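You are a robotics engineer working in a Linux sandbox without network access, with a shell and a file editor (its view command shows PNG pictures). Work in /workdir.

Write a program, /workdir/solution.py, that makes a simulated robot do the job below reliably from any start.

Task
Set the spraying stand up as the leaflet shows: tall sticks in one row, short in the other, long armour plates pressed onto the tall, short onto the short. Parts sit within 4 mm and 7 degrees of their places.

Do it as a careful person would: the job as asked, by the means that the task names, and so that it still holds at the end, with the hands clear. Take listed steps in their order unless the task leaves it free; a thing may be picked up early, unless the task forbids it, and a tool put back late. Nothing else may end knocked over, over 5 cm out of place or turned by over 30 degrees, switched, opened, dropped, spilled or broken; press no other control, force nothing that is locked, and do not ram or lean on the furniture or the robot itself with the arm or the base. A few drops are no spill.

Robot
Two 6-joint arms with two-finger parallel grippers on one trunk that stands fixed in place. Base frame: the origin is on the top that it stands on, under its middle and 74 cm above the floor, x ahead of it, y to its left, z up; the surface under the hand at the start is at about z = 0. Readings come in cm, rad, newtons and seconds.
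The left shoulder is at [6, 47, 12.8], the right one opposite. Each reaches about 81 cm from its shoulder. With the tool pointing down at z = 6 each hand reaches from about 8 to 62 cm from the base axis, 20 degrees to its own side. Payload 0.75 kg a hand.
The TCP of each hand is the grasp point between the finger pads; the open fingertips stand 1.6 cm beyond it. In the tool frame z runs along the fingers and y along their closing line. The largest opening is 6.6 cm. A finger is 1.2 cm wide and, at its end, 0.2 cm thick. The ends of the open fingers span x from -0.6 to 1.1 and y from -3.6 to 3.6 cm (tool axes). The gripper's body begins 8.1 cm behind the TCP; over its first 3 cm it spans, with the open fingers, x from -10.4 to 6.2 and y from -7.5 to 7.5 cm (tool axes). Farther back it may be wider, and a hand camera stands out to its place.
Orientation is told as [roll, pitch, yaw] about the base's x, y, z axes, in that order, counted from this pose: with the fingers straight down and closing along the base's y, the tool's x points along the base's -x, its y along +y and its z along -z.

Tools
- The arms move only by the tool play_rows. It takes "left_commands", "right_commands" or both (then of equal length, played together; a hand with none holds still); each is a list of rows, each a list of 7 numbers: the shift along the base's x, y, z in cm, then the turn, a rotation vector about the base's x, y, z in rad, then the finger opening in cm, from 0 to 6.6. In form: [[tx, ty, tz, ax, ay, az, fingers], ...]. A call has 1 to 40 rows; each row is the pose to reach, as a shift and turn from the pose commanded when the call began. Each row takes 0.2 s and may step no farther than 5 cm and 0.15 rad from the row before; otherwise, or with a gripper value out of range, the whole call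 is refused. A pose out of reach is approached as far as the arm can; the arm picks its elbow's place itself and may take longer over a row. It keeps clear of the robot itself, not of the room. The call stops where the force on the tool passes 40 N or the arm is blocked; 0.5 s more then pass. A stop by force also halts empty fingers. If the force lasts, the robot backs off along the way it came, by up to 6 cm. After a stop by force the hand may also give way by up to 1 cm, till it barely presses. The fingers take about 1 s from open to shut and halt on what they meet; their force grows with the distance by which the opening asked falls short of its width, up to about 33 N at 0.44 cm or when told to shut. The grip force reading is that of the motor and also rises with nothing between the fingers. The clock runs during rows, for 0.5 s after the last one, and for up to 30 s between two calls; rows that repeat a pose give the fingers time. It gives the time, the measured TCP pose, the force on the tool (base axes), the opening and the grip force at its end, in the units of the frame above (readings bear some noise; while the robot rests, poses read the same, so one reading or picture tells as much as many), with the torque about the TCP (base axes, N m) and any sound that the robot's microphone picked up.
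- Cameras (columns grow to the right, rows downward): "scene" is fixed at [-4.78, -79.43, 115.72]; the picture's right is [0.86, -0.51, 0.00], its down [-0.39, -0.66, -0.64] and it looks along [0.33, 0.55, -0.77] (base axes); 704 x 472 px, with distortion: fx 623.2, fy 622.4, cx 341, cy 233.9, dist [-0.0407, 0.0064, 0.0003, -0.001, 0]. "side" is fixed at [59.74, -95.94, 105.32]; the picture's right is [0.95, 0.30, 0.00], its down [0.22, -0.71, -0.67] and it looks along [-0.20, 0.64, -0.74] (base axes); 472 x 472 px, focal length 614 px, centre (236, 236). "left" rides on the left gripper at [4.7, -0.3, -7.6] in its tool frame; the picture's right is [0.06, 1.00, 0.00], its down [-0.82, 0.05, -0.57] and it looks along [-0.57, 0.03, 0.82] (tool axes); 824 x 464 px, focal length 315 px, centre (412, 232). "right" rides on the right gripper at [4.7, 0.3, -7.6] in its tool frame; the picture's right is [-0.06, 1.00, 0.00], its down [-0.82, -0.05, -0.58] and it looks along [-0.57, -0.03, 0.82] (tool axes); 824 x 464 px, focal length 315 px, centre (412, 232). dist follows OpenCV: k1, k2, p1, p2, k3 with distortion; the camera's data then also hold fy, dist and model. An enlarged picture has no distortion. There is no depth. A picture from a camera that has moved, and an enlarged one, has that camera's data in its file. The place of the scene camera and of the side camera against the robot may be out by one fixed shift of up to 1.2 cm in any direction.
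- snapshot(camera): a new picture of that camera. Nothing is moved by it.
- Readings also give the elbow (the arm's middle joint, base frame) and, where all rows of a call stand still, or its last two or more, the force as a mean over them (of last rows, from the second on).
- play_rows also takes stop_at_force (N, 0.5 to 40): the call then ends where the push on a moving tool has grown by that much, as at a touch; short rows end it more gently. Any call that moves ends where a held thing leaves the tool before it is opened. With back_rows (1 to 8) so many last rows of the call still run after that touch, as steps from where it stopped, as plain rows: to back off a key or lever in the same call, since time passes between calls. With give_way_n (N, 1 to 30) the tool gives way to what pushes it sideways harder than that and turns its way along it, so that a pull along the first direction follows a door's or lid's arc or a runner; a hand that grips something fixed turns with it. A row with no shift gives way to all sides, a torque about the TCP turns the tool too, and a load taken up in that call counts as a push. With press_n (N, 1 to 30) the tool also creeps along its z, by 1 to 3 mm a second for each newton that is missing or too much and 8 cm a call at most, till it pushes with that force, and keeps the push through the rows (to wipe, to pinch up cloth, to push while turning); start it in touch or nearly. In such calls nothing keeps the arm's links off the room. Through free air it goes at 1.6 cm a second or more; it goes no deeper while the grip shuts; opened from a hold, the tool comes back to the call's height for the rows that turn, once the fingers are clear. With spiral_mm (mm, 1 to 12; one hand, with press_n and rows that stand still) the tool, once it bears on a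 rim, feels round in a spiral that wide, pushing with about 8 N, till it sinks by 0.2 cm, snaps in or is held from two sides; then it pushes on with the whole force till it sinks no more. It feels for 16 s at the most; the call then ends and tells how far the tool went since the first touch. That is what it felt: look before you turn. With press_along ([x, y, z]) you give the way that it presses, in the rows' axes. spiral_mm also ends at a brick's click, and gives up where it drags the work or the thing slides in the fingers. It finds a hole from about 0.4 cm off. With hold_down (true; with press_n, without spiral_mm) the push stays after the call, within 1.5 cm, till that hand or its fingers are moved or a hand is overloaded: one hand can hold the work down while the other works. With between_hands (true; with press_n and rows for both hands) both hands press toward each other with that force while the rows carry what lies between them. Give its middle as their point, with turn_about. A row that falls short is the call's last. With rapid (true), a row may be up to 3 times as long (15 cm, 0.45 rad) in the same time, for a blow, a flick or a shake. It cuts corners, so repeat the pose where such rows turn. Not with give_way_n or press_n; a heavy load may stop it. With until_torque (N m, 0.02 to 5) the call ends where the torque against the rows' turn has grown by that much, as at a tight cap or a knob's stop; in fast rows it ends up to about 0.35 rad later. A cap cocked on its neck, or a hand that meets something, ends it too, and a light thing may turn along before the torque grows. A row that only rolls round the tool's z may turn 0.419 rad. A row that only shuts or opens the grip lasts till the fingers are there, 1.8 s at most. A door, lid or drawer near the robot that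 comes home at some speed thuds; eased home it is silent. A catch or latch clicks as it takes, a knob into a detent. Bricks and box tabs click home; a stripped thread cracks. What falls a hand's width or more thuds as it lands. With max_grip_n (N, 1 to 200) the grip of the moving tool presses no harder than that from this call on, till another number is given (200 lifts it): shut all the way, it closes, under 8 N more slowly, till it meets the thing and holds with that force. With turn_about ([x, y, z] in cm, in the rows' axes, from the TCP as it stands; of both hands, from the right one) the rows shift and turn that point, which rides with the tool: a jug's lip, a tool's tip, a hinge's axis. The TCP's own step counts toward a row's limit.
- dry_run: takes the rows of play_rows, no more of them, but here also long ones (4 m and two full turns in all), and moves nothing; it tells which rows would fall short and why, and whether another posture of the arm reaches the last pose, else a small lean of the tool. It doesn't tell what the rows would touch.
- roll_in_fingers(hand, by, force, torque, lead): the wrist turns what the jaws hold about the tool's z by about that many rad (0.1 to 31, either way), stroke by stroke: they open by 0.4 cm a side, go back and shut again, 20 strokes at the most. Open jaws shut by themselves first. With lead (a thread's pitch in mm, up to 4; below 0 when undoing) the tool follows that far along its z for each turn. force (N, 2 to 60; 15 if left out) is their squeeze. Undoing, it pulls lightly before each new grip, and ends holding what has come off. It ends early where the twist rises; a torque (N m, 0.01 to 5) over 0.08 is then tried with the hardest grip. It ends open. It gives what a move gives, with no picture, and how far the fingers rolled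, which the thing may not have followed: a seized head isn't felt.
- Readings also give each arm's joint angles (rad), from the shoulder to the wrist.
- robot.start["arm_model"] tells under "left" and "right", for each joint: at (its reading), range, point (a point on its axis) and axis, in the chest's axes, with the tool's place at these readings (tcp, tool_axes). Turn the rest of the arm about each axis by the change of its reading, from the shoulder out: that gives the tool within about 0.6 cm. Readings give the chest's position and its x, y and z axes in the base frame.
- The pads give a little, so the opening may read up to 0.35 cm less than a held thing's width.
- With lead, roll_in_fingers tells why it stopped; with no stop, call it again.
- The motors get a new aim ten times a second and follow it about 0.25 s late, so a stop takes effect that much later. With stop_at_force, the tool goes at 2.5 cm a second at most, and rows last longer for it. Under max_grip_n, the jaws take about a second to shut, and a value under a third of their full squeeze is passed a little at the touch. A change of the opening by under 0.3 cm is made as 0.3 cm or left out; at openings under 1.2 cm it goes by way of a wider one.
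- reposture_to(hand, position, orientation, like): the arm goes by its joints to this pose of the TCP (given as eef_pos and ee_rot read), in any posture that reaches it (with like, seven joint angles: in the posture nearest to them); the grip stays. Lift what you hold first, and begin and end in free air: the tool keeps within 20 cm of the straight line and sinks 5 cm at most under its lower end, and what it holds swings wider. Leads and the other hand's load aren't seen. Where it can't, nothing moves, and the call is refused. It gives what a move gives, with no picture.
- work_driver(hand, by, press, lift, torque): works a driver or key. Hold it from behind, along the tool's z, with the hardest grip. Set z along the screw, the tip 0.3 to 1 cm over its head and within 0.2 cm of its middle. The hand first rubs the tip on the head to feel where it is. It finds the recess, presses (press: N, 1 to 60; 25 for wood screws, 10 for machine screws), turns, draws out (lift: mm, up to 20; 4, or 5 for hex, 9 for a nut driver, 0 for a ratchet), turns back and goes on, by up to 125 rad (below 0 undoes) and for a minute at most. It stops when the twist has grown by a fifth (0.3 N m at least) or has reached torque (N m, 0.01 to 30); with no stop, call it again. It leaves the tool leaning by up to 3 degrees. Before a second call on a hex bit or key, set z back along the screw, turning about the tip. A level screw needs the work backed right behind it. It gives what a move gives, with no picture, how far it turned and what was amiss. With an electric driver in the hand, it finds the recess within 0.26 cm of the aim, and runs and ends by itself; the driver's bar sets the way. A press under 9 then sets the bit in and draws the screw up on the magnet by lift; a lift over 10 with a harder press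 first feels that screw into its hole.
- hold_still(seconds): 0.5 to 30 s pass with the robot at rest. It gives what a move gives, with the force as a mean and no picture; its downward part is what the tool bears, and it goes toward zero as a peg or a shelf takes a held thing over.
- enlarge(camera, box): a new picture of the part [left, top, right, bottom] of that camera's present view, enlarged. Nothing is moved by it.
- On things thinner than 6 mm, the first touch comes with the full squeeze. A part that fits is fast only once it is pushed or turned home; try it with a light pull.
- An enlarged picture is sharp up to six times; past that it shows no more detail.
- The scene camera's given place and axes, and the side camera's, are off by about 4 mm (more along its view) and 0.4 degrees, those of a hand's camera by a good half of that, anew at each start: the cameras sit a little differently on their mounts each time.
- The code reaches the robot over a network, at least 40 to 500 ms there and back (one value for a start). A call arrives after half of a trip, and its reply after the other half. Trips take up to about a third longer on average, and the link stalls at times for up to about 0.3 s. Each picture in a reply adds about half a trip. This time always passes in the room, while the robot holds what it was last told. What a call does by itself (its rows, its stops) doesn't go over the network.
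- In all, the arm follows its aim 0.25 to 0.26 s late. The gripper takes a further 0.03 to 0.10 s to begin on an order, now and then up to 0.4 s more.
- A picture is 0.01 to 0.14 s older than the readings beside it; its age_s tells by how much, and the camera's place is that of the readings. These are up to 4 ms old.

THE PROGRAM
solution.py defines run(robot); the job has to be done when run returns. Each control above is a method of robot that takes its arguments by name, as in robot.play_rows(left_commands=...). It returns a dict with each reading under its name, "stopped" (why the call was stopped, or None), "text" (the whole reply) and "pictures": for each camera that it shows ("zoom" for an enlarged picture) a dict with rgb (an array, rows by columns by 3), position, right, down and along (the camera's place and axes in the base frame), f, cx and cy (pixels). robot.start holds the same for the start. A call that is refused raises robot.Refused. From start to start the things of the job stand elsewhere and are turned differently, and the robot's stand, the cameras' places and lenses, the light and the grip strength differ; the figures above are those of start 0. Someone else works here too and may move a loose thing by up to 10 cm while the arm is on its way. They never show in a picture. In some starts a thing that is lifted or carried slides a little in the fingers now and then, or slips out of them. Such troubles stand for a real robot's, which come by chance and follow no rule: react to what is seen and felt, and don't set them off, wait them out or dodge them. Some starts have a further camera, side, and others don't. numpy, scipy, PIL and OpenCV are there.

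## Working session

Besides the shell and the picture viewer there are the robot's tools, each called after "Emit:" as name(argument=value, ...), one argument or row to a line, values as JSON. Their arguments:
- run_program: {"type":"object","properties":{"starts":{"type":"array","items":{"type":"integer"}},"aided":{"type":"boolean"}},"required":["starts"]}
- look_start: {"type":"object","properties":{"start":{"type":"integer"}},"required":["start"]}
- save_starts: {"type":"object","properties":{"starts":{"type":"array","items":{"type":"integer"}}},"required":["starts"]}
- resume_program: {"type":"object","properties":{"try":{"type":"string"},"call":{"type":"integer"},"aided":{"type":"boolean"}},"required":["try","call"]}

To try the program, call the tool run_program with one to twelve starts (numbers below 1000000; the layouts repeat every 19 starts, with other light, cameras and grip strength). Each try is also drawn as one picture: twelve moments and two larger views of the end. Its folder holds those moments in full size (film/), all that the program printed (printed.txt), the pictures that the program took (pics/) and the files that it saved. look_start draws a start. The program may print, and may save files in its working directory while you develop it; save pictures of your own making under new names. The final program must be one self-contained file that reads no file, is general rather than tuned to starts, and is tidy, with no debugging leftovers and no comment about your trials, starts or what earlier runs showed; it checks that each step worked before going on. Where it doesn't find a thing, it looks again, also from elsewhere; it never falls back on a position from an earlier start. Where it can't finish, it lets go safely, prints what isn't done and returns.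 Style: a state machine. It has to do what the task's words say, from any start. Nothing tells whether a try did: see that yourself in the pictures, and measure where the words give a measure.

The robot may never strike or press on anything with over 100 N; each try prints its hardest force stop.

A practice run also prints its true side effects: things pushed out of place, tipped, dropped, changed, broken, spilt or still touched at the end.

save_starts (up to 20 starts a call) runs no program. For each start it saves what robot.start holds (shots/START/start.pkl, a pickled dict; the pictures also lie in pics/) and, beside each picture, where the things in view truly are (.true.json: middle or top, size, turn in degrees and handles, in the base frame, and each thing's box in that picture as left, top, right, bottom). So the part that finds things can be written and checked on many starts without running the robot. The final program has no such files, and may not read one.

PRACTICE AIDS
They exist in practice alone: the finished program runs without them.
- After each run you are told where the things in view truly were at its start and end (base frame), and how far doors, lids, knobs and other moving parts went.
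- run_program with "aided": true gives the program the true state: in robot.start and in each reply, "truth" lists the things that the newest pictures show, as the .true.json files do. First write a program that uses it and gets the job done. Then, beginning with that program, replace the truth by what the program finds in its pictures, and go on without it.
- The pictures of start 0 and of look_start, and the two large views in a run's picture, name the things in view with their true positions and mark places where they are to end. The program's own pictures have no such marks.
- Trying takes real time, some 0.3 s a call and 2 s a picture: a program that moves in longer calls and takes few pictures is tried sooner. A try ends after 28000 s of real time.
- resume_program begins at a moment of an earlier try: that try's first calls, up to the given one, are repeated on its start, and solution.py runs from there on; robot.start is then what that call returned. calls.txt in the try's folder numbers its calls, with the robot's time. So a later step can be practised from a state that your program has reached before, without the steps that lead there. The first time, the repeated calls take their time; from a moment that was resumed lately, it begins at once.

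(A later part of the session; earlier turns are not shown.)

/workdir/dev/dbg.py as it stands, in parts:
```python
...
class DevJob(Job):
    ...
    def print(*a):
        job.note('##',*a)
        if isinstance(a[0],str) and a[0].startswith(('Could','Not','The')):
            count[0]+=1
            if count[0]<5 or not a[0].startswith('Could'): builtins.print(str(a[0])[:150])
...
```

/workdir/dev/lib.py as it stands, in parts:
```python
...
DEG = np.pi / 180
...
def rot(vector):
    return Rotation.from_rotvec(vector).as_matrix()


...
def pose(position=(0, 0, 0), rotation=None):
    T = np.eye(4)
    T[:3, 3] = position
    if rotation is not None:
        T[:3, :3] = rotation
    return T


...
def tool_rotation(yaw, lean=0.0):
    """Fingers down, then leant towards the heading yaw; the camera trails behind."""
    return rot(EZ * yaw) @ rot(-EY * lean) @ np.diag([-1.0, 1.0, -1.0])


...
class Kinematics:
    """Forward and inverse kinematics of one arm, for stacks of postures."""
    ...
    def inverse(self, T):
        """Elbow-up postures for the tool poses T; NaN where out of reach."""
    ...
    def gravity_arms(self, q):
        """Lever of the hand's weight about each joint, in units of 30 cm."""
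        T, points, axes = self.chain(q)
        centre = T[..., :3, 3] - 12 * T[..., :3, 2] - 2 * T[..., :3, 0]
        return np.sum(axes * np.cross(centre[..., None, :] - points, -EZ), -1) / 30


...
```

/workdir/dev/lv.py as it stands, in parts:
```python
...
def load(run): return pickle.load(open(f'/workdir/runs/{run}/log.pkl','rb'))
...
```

View /workdir/v/z.png

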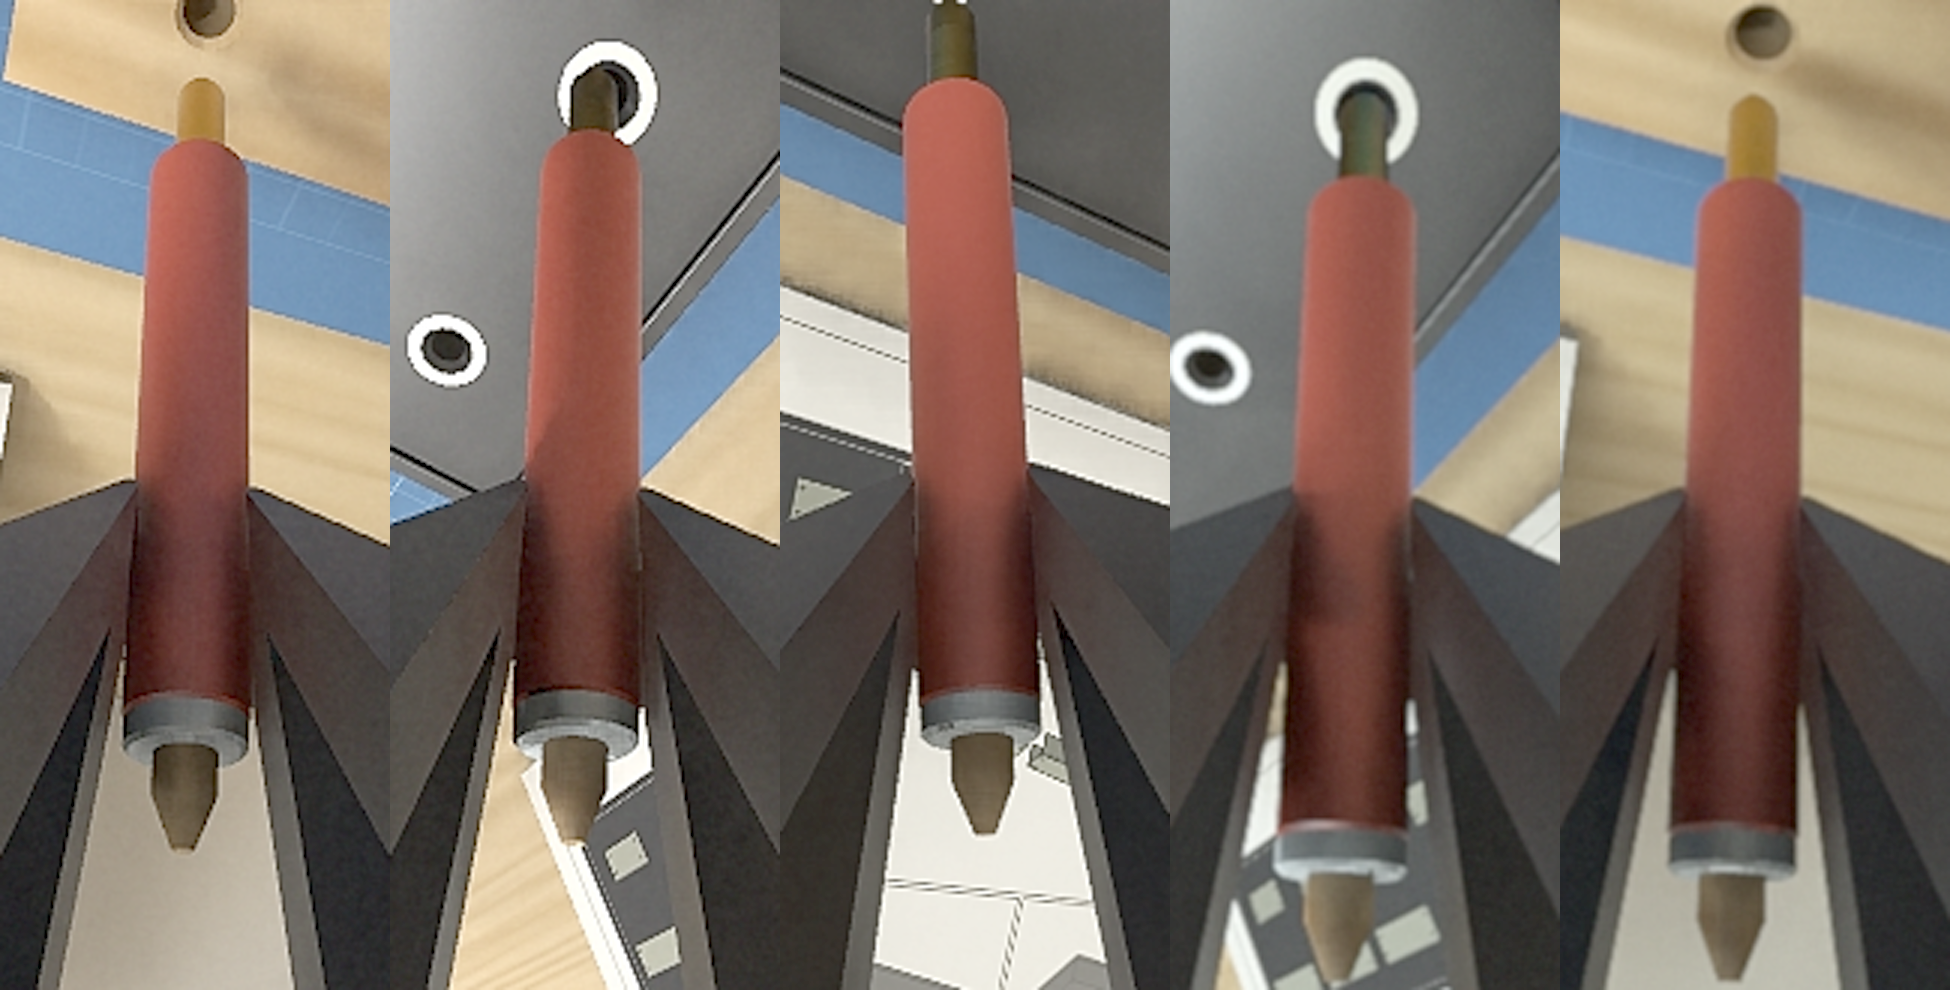

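```bash
cd /workdir; cat > dev/b6.py <<'E'
from lv import *
def track(run,n):
    C=pickle.load(open(f'/workdir/runs/{run}/calls.pkl','rb'));st=pickle.load(open(f'/workdir/shots/{n%19}/start.pkl','rb'));res=[]
    P=lambda r,h:pose(r[h+'_eef_pos'],Rotation.from_euler('xyz',r[h+'_ee_rot']).as_matrix()@tool_rotation(0))
    for h in('left','right'):
        K=Kinematics(st['arm_model'][h],np.array(st['chest position']));cmd=P(st,h);seq=[];prev=K.inverse(cmd)
        for i,(name,k,r) in enumerate(C):
            if name!='play_rows' or h+'_commands' not in k:continue
            if r['stopped']: break
            rows=np.array(k[h+'_commands']);cs=np.array([cmd]+[pose(cmd[:3,3]+row[:3],rot(row[3:6])@cmd[:3,:3]) for row in rows]);cmd=cs[-1]
            q=K.inverse(P(r,h));seq.append((i,cs,prev,q,r[h+'_force']));prev=q
        def off(T,x): T=T.copy();T[...,:3,3]+=x[:3];T[...,:3,:3]=T[...,:3,:3]@rot(x[3:]);return T
        E=np.array([s[1][-1] for s in seq]);Q=np.array([s[3] for s in seq]);g=K.gravity_arms(Q)
        f=lambda x:np.nan_to_num((K.inverse(off(E,x))-Q-g*np.r_[0,x[6:10],0])/[2,9,7,3,3,2]*1000).ravel()
        x=least_squares(lambda x:f(x[:10]) if 0 else np.nan_to_num((K.inverse(off(E,x[:6]))-Q-g*np.r_[0,x[6:10],0])/[2,9,7,3,3,2]*1000).ravel(),np.zeros(10),loss='soft_l1').x
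        print(h,x[:3],x[3:6]/DEG,x[6:]*1000)
        for i,cs,q0,q,F in seq:
            c=K.inverse(off(cs,x[:6]));res.append(dict(i=i,h=h,n=len(cs)-1,c=c,q0=q0,q=q,slack=c[-1]-q-K.gravity_arms(q)*np.r_[0,x[6:10],0],F=F))
    return res
if __name__=='__main__':
  for o in track(sys.argv[1],int(sys.argv[2]))[:50]:
    k=max(0,o['n']-3);print(o['i'],o['h'][0],o['n'],'moved',np.round((o['q']-o['q0'])*1000).astype(int),'lastrow',np.round((o['c'][-1]-o['c'][-2])*1000).astype(int),'slack',np.round(o['slack']*1000,1))
E
python3 dev/b6.py 014_start6 6
```

```text
left [-0.    0.02  0.6 ] [ 0.8  -0.73  0.03] [ -9.62  -5.36 -19.05  -5.24]
right [ 0.01 -0.01  0.75] [-1.05 -0.49  0.01] [-5.84 -3.82 20.16 -4.75]
1 l 15 moved [ -365  -315   417  -140   -11 -1949] lastrow [2 0 0 3 3 3] slack [ 0.8 -7.2  4.6 -0.5 -0.6  1.5]
3 l 16 moved [ 334   86   40  269  -59 1996] lastrow [-2  0  0 -3  3 -3] slack [ 0.6  7.5  6.6  0.1 -2.1 -0.4]
5 l 14 moved [  173    -2    37  -130  -140 -1588] lastrow [  14   -1    2  -11  -10 -118] slack [ 1.8 -7.9  1.9 -0.3 -2.8 -8.5]
6 l 13 moved [  155   -13    23  -125  -107 -1229] lastrow [-3  0  0  3  3  3] slack [-1.9 -7.1 -0.8  1.1  2.6  0.2]
8 l 18 moved [-330  314 -370   89   -2 1591] lastrow [ 2  0  0 -3  3 -3] slack [ 0.3  7.6 -4.9 -0.8 -1.1 -0.5]
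10 l 8 moved [ 203 -505  680 -131 -450  682] lastrow [-3  0  0  3  3 -3] slack [ 1.4 -7.6  5.7  2.  -3.3  0.3]
12 l 15 moved [-535  291 -414  103  467  904] lastrow [ 2  0  0 -3 -3 -3] slack [ 0.2  6.2 -6.4  0.1 -1.9  0.3]
14 l 9 moved [ -508  -376   219    34   -26 -1214] lastrow [ 3  0  0 -3  3  3] slack [-5.5 -2.9  3.   2.8 -1.6 -5.1]
29 l 18 moved [1045  585 -138 -641 -348 1577] lastrow [-2  0  0  3  3 -3] slack [-1.5  8.4 -4.5  0.   3.8 -0.2]
31 l 6 moved [-44  33  36 -12 -73  12] lastrow [ 3  0  0  3  3 -2] slack [ 3.7  8.   3.9 -3.8 -1.9  3. ]
33 l 8 moved [-23  40   9 -27 -66  15] lastrow [ 2  0  0  3  3 -3] slack [ 1.2  7.7  3.3 -0.7 -0.9  1. ]
34 l 3 moved [ 1 -1  2 -2 -2  4] lastrow [0 0 0 0 0 0] slack [ 0.6  8.3  1.1  1.5  0.8 -3.3]
35 l 12 moved [  1 -46 -57  43  84 -75] lastrow [ 1  0  0 -3 -3  2] slack [  0.4 -10.4  -6.4  -4.4  -5.5   4.2]
37 l 21 moved [   16   562 -1029   673   276 -1594] lastrow [-2  0  0 -3 -3  2] slack [ 0.3  4.4  3.8 -3.1 -6.9  1.6]
39 l 3 moved [ 12 -31 118 -31 -94  12] lastrow [-3  0  0  3  3 -2] slack [ -2.1 -25.9  11.7   2.8  -9.   -5.8]
41 l 3 moved [  0  -5  11  -4 -26   2] lastrow [ 3  0  0 -1  3  3] slack [  0.7 -20.8   0.5   5.6  -0.4  -5. ]
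42 l 3 moved [ 1  0 -3  3  7 -5] lastrow [-1  0  0 -3  0  2] slack [  0.8 -21.3   3.9   1.1  -6.6   2. ]
43 l 3 moved [ 0 -2 -1  1 -1 -1] lastrow [-1  0  0  2  3 -3] slack [  0.6 -19.5   5.1   1.5  -5.4   0.2]
44 l 8 moved [  0  -6  51   1 -52   1] lastrow [0 0 0 1 3 0] slack [ 0.8 -0.9  7.8  2.6  1.6 -2.1]
45 l 3 moved [ 0 -1  2  0 -1  0] lastrow [0 0 0 0 0 0] slack [ 0.2  2.3  6.   3.5  3.9 -0.4]
46 l 3 moved [-1 -1  1  2  0  0] lastrow [0 0 0 0 0 0] slack [ 1.  11.2 11.5  2.5  5.6 -0.7]
47 l 3 moved [ 0  0 -4  0  8 -1] lastrow [ 0 -5 -3  0 -1  0] slack [ 0.1 -9.3  2.9  2.3 -5.7  0.6]
49 l 9 moved [  0  -2 -85   2  87   0] lastrow [ 1  0  0  0 -3  0] slack [  0.9 -17.1  -7.3  -1.2   2.    4.8]
51 l 9 moved [  -3  -75  138    3 -123    0] lastrow [ 3  0  0 -3  3  2] slack [ 1.1 14.6 -2.   2.2 -0.3 -2.7]
53 l 4 moved [  0   8  47   1 -68  -8] lastrow [0 0 0 0 3 3] slack [ 1.3 12.7 -0.9  2.3  0.3 -0.5]
55 l 3 moved [ 0  1 -1  0  0  0] lastrow [-1  0  0  1  3  1] slack [ 0.9 11.7 -0.3  3.4 -4.8  0.5]
56 l 3 moved [ 0  2 -1  2  1  1] lastrow [-1  0  0 -1  3 -1] slack [ 1.5  9.8  0.6  1.6 -7.3 -1.1]
57 l 3 moved [ 1  6 -6 -1  0  1] lastrow [-1  0  0  1  3  1] slack [-0.2  4.1  6.3  3.5 -9.4 -1.6]
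58 l 9 moved [  0   3  34   1 -63   2] lastrow [ 0  0  0 -1  3  1] slack [ 0.7 17.6 16.1  2.4  5.  -4.2]
59 l 9 moved [  1  -1 -53   0  75   0] lastrow [ 0  0  0  0 -3  0] slack [ -0.5 -10.7  -2.7   0.8  -1.8   1.5]
61 l 13 moved [-337 -552  789  171 -162 -419] lastrow [ 2  0  0 -3  3  2] slack [ 2.3  5.8  4.6 -4.  -0.5  1.4]
63 l 5 moved [  2   7  44   0 -73 -10] lastrow [ 2  0  0 -3  3  2] slack [-0.1  8.6  6.4  7.4 -4.2 -6.6]
65 l 3 moved [ 3  3  1  7 -5 -7] lastrow [-1  0  0 -3  3  2] slack [ 1.6  6.1  5.4 -1.  -8.6  1.8]
66 l 3 moved [ 0  0  1  0 -5 -1] lastrow [ 1  0  0  3  3 -2] slack [ 0.4  6.   4.8  0.6 -3.3  0.8]
67 l 3 moved [ 0  1  3 -2  1  1] lastrow [ 2  0  0  2 -3 -1] slack [ 1.   5.5  2.3  2.2 -4.9 -1.4]
68 l 9 moved [  3  15  44  10 -73 -15] lastrow [ 1  0  0 -3  3  2] slack [-0.1 19.1  0.8  6.2  4.6 -5.4]
69 l 3 moved [ 0  0  0  1  0 -1] lastrow [0 0 0 0 0 0] slack [ 2.5 18.1  0.   0.9  6.6 -3.6]
70 l 3 moved [ -1   1  -1   4   1 -10] lastrow [0 0 0 0 0 0] slack [ 2.9 24.6  6.2 -4.8  7.2  6.5]
71 l 1 moved [ 0  0 -1  2  1 -7] lastrow [ -1 -15 -13   8  -3 -12] slack [ 1.9  9.8 -5.9  1.4  3.7  1. ]
73 l 8 moved [  3 -19 -56 -20  86  26] lastrow [ 2  0  0  3 -3 -3] slack [  1.1 -14.7  -4.7   0.6  -0.4  -1.2]
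75 l 11 moved [-129   48  -52  308  171 -757] lastrow [ 2  0  0 -3 -3  2] slack [-2.4  7.5 -1.5  2.8 -2.8 -3.5]
77 l 6 moved [ -7  10  57  33 -61 -52] lastrow [ 2  0  0 -3  3  3] slack [-1.8  8.3 -0.1 -0.2  1.7  0.9]
79 l 3 moved [-14   1   0 -11   0   1] lastrow [2 0 0 3 2 1] slack [ 3.1  7.7 -0.3 -1.4  1.4  0.3]
80 l 3 moved [3 0 0 4 2 1] lastrow [-2  0  0 -3 -2  0] slack [ 0.4  7.4 -0.7 -1.   2.1 -0.1]
81 l 5 moved [  1   7  10   0 -16  -4] lastrow [ 0  0  0 -3  3  2] slack [ 0.5  9.9  1.6  7.5  0.9 -7.9]
82 l 3 moved [ 0  1 -1  1  2 -1] lastrow [0 0 0 0 0 0] slack [ 1.4  8.1  1.2 -2.2 -0.4 -4.2]
83 l 3 moved [-1 -1  2  3 -2 -6] lastrow [0 0 0 0 0 0] slack [ 1.8 16.   4.2 -8.9  2.2  1.9]
84 l 1 moved [ 0  0  0 -1 -1  3] lastrow [ -1 -15 -10  14  -1  -7] slack [ 0.3  1.1 -5.7  5.2  1.6 -8.1]
86 l 3 moved [ 0  0 -1  0  1 -7] lastrow [0 0 0 0 0 0] slack [ 0.6  0.7 -4.8  5.   0.4 -0.8]
87 l 8 moved [-56 -80 -53 -34 143  20] lastrow [ 2  0  0  3 -3 -3] slack [ -1.2 -14.4  -5.5   4.2  -2.3  -1.6]
```

```bash
cd /workdir; cat > dev/b7.py <<'E'
from b6 import *
run,n=sys.argv[1],int(sys.argv[2])
O={o['i']:o for o in track(run,n)};L=load(run)
for e in L[:40]:
    o=O.get(e['call']-2)
    if o: print(e['call'],e['state'],o['n'],'moved',np.round((o['q']-o['q0'])*1000).astype(int),'slack',np.round(o['slack']*1000,1),'later',np.round((e['q']-o['q'])*1000,1))
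E
python3 dev/b7.py 014_start6 6; python3 - <<'E'
import pickle,numpy as np
for n in range(0,19,2):
    s=pickle.load(open(f'/workdir/shots/{n}/start.pkl','rb'));print(s['left_eef_pos'],s['left_ee_rot'],s['right_eef_pos'],s['right_ee_rot'])
E
```

```text
left [-0.    0.02  0.6 ] [ 0.8  -0.73  0.03] [ -9.62  -5.36 -19.05  -5.24]
right [ 0.01 -0.01  0.75] [-1.05 -0.49  0.01] [-5.84 -3.82 20.16 -4.75]
3 ORIENT 15 moved [ -365  -315   417  -140   -11 -1949] slack [ 0.8 -7.2  4.6 -0.5 -0.6  1.5] later [ 0.9 -2.5  3.  -3.2  0.6  0.8]
5 ORIENT 16 moved [ 334   86   40  269  -59 1996] slack [ 0.6  7.5  6.6  0.1 -2.1 -0.4] later [ 0.1  0.8 -0.7  1.   0.6  0.7]
8 ORIENT 13 moved [  155   -13    23  -125  -107 -1229] slack [-1.9 -7.1 -0.8  1.1  2.6  0.2] later [-0.1 -3.1  4.1 -3.9 -1.7  0.5]
10 ORIENT 18 moved [-330  314 -370   89   -2 1591] slack [ 0.3  7.6 -4.9 -0.8 -1.1 -0.5] later [ 1.2 -0.9  0.9 -1.8  2.5  2.1]
12 ORIENT 8 moved [ 203 -505  680 -131 -450  682] slack [ 1.4 -7.6  5.7  2.  -3.3  0.3] later [ 0.5 -0.8 -0.7  0.8  3.5 -0.8]
14 ORIENT 15 moved [-535  291 -414  103  467  904] slack [ 0.2  6.2 -6.4  0.1 -1.9  0.3] later [-1.5  0.7  0.   1.6 -2.3 -1.4]
17 ORIENT 16 moved [  490   162  -156  -164   262 -1091] slack [  0.9   7.  -13.7  -1.3   1.    0.7] later [ 1.3 -0.3  0.3 -0.7 -0.8  2.8]
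19 ORIENT 16 moved [ 338  109    0  275   -7 1960] slack [ 0.9  7.9  2.5  3.2 -0.   0.2] later [ 0.6 -0.8  1.5 -0.8 -0.8  0.7]
22 ORIENT 13 moved [  150   -19    31  -120  -113 -1227] slack [ -0.3 -10.8   4.8  -1.5  -1.8  -1.3] later [ 2.2 -1.2  1.9 -1.2 -2.   1.9]
24 ORIENT 18 moved [-321  322 -372   96   -4 1589] slack [ -1.    6.2 -14.6   1.3   8.1   0.7] later [ 1.5  0.5 -0.8 -1.9  0.2  2.8]
26 ORIENT 8 moved [ 174 -513  681 -100 -448  645] slack [-0.9 -6.7  4.3 -0.8 -1.   1.1] later [ 1.2 -0.6  1.9 -4.2 -2.3  4. ]
28 ORIENT 15 moved [-509  315 -430   70  466  945] slack [  0.    7.7 -18.   -0.8   6.9   2.5] later [ 0.3 -1.4  0.9 -0.1  1.1  0.5]
31 APPROACH 18 moved [1045  585 -138 -641 -348 1577] slack [-1.5  8.4 -4.5  0.   3.8 -0.2] later [-0.2  1.1 -0.7  0.9 -1.   0.9]
33 GRIP 6 moved [-44  33  36 -12 -73  12] slack [ 3.7  8.   3.9 -3.8 -1.9  3. ] later [ 0.5 -0.5  0.6  1.  -2.5 -0.1]
37 CARRY 12 moved [  1 -46 -57  43  84 -75] slack [  0.4 -10.4  -6.4  -4.4  -5.5   4.2] later [-0.   0.6 -1.2  0.9 -0.2  1.2]
39 ALIGN 21 moved [   16   562 -1029   673   276 -1594] slack [ 0.3  4.4  3.8 -3.1 -6.9  1.6] later [ 0.9 -1.4  2.8 -0.9  1.2  1.7]
41 ALIGN 3 moved [ 12 -31 118 -31 -94  12] slack [ -2.1 -25.9  11.7   2.8  -9.   -5.8] later [ 0.2 -0.6  1.9 -0.4  0.3  0.1]
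49 INSERT 3 moved [ 0  0 -4  0  8 -1] slack [ 0.1 -9.3  2.9  2.3 -5.7  0.6] later [ 0.6 -1.   1.5 -0.6  2.6  2.1]
51 CARRY 9 moved [  0  -2 -85   2  87   0] slack [  0.9 -17.1  -7.3  -1.2   2.    4.8] later [ 0.8 -2.   2.6 -1.4  1.6  2.1]
53 ALIGN 9 moved [  -3  -75  138    3 -123    0] slack [ 1.1 14.6 -2.   2.2 -0.3 -2.7] later [ 0.9 -1.   2.7  0.6  0.4  0.2]
55 ALIGN 4 moved [  0   8  47   1 -68  -8] slack [ 1.3 12.7 -0.9  2.3  0.3 -0.5] later [ 0.4 -0.1  0.2  0.8  3.1  1. ]
61 CARRY 9 moved [  1  -1 -53   0  75   0] slack [ -0.5 -10.7  -2.7   0.8  -1.8   1.5] later [ 0.3 -1.9  2.6  0.7  1.5 -0. ]
63 ALIGN 13 moved [-337 -552  789  171 -162 -419] slack [ 2.3  5.8  4.6 -4.  -0.5  1.4] later [ 1.1 -1.8  3.2 -1.9 -0.7  3. ]
65 ALIGN 5 moved [  2   7  44   0 -73 -10] slack [-0.1  8.6  6.4  7.4 -4.2 -6.6] later [ 0.5 -1.2  2.3 -1.3  0.4  1.8]
73 INSERT 1 moved [ 0  0 -1  2  1 -7] slack [ 1.9  9.8 -5.9  1.4  3.7  1. ] later [ 1.4 -1.5  2.3 -4.6  0.9  5. ]
75 CARRY 8 moved [  3 -19 -56 -20  86  26] slack [  1.1 -14.7  -4.7   0.6  -0.4  -1.2] later [-0.  -2.1  1.8 -0.7  1.7  0.1]
77 ALIGN 11 moved [-129   48  -52  308  171 -757] slack [-2.4  7.5 -1.5  2.8 -2.8 -3.5] later [-1.4 -1.5  2.3 -2.1  1.8 -0.4]
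79 ALIGN 6 moved [ -7  10  57  33 -61 -52] slack [-1.8  8.3 -0.1 -0.2  1.7  0.9] later [-0.6 -1.4  1.6 -2.3  1.4  0.7]
86 INSERT 1 moved [ 0  0  0 -1 -1  3] slack [ 0.3  1.1 -5.7  5.2  1.6 -8.1] later [-0.5 -1.6  1.7 -4.3  1.1  2.3]
89 CHECK 8 moved [-56 -80 -53 -34 143  20] slack [ -1.2 -14.4  -5.5   4.2  -2.3  -1.6] later [ 0.3 -3.4  4.2 -2.2 -2.   1. ]
92 APPROACH 12 moved [ 229  166    1 -436   31 1145] slack [-0.1  6.5  0.3 -1.1 -0.8  0.2] later [ 0.3  0.7 -0.3  1.  -1.4  1.3]
94 APPROACH 8 moved [ -88 -148  180   -5 -116  -36] slack [-1.2  9.3 -3.8  2.3  4.5 -3. ] later [-1.   1.7 -1.4  3.9 -1.4 -3.1]
96 GRIP 4 moved [-40  51  24 -30 -80  25] slack [-2.2 10.7 -4.2  1.9  4.8 -8.3] later [ 0.6  0.6 -1.2  1.   1.   0.3]
100 CARRY 12 moved [  1 -46 -64  50  85 -91] slack [ -2.6 -12.6  -8.   -1.4   0.2   3.3] later [-1.   0.4 -1.   2.5 -0.6 -1.4]
102 ALIGN 21 moved [  107   663 -1150   668   331 -1516] slack [-2.1  8.1 -3.3  0.6 -4.4 -2.2] later [ 0.2 -2.5  4.8  0.8 -1.8  0.1]
104 ALIGN 3 moved [   2  -32  118  -21 -108   -4] slack [  0.9 -19.8   0.7   5.7   2.7  -3.1] later [ 0.3 -2.5  4.5  1.   0.2 -0.2]
111 INSERT 3 moved [-1 -1 -1  1 10 -1] slack [-1.  -4.7 -6.8 -2.6 -2.4  3.1] later [ 0.9 -0.9  1.3 -0.3  1.9  0.9]
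113 CARRY 9 moved [  0  -1 -89  -5  92   6] slack [ -0.7 -14.6 -10.1   2.1   1.6   0.2] later [ 1.2 -1.4  2.6 -0.8  0.3  1.5]
115 ALIGN 8 moved [   3  142 -305  -15  246   14] slack [ 0.8  5.6  0.7  4.5 -5.  -2.3] later [ 0.6 -0.9  1.4  0.4  1.5  1.4]
117 ALIGN 4 moved [   1  -76  229    9 -171   -6] slack [ -0.2 -14.3 -12.2   0.7   7.3  -1.1] later [ 0.3 -2.8  4.5  0.8 -0.8  0.9]
[33.21, 11.79, 22.5] [0.014, 0.009, -0.005] [34.92, -22.87, 24.94] [-0.011, 0.01, 0.005]
[32.47, 13.9, 27.45] [0.012, 0.008, -0.005] [32.43, -14.01, 27.05] [-0.013, 0.008, 0.005]
[31.91, 14.98, 22.58] [0.012, 0.011, -0.003] [33.56, -10.83, 22.58] [-0.012, 0.008, 0.005]
[30.15, 18.33, 26.89] [0.009, 0.011, -0.002] [33.39, -11.4, 22.49] [-0.014, 0.007, 0.003]
[32.74, 13.13, 25.72] [0.014, 0.011, -0.005] [33.78, -10.09, 22.52] [-0.012, 0.01, 0.003]
[32.63, 13.34, 22.58] [0.012, 0.011, -0.005] [31.67, -15.59, 22.54] [-0.012, 0.009, 0.005]
[31.99, 14.79, 22.58] [0.012, 0.009, -0.003] [33.25, -11.79, 22.55] [-0.012, 0.009, 0.004]
[29.36, 19.75, 29.58] [0.012, 0.011, -0.003] [33.58, -10.58, 22.48] [-0.014, 0.013, 0.006]
[32.75, 13.09, 22.59] [0.012, 0.009, -0.005] [30.28, -18.15, 26.56] [-0.009, 0.009, 0.007]
[30.37, 18.02, 29.61] [0.01, 0.01, -0.004] [34.56, -7.35, 22.44] [-0.014, 0.01, 0.003]
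```

```bash
cd /workdir; ls; wc -l src/*.py dev/*.py; cat dev/build.sh; nproc
```

```text
__pycache__
dev
pics
runs
shots
solution.py
src
start0
v
   139 src/10_head.py
   112 src/20_kin.py
   186 src/25_arm.py
   198 src/30_view.py
   174 src/40_locate.py
   281 src/50_things.py
   255 src/60_world.py
   251 src/70_plan.py
    62 src/80_hold.py
   381 src/90_job.py
    11 dev/a1.py
    18 dev/a10.py
    18 dev/a11.py
     7 dev/a12.py
    17 dev/a13.py
    15 dev/a14.py
    18 dev/a15.py
    25 dev/a16.py
    10 dev/a17.py
    18 dev/a18.py
    19 dev/a19.py
    17 dev/a2.py
    10 dev/a20.py
    12 dev/a21.py
    11 dev/a22.py
     6 dev/a3.py
    39 dev/a4.py
    31 dev/a5.py
    25 dev/a6.py
    23 dev/a7.py
    16 dev/a8.py
    24 dev/a9.py
     4 dev/b1.py
     4 dev/b2.py
    38 dev/b3.py
     7 dev/b4.py
     8 dev/b5.py
    22 dev/b6.py
     6 dev/b7.py
    31 dev/base.py
    46 dev/dbg.py
  2039 dev/lib.py
    64 dev/lv.py
     5 dev/m1.py
     1 dev/stop.py
    13 dev/t1.py
    27 dev/ut.py
    12 dev/x0.py
    83 dev/x1.py
    12 dev/x1r.py
    11 dev/x2r.py
    34 dev/x3r.py
     6 dev/zz.py
  4902 total
#!/bin/bash
cd /workdir; cat src/*.py > dev/lib.py; cat src/*.py "$@" > solution.py; python3 -m py_compile solution.py
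2
```

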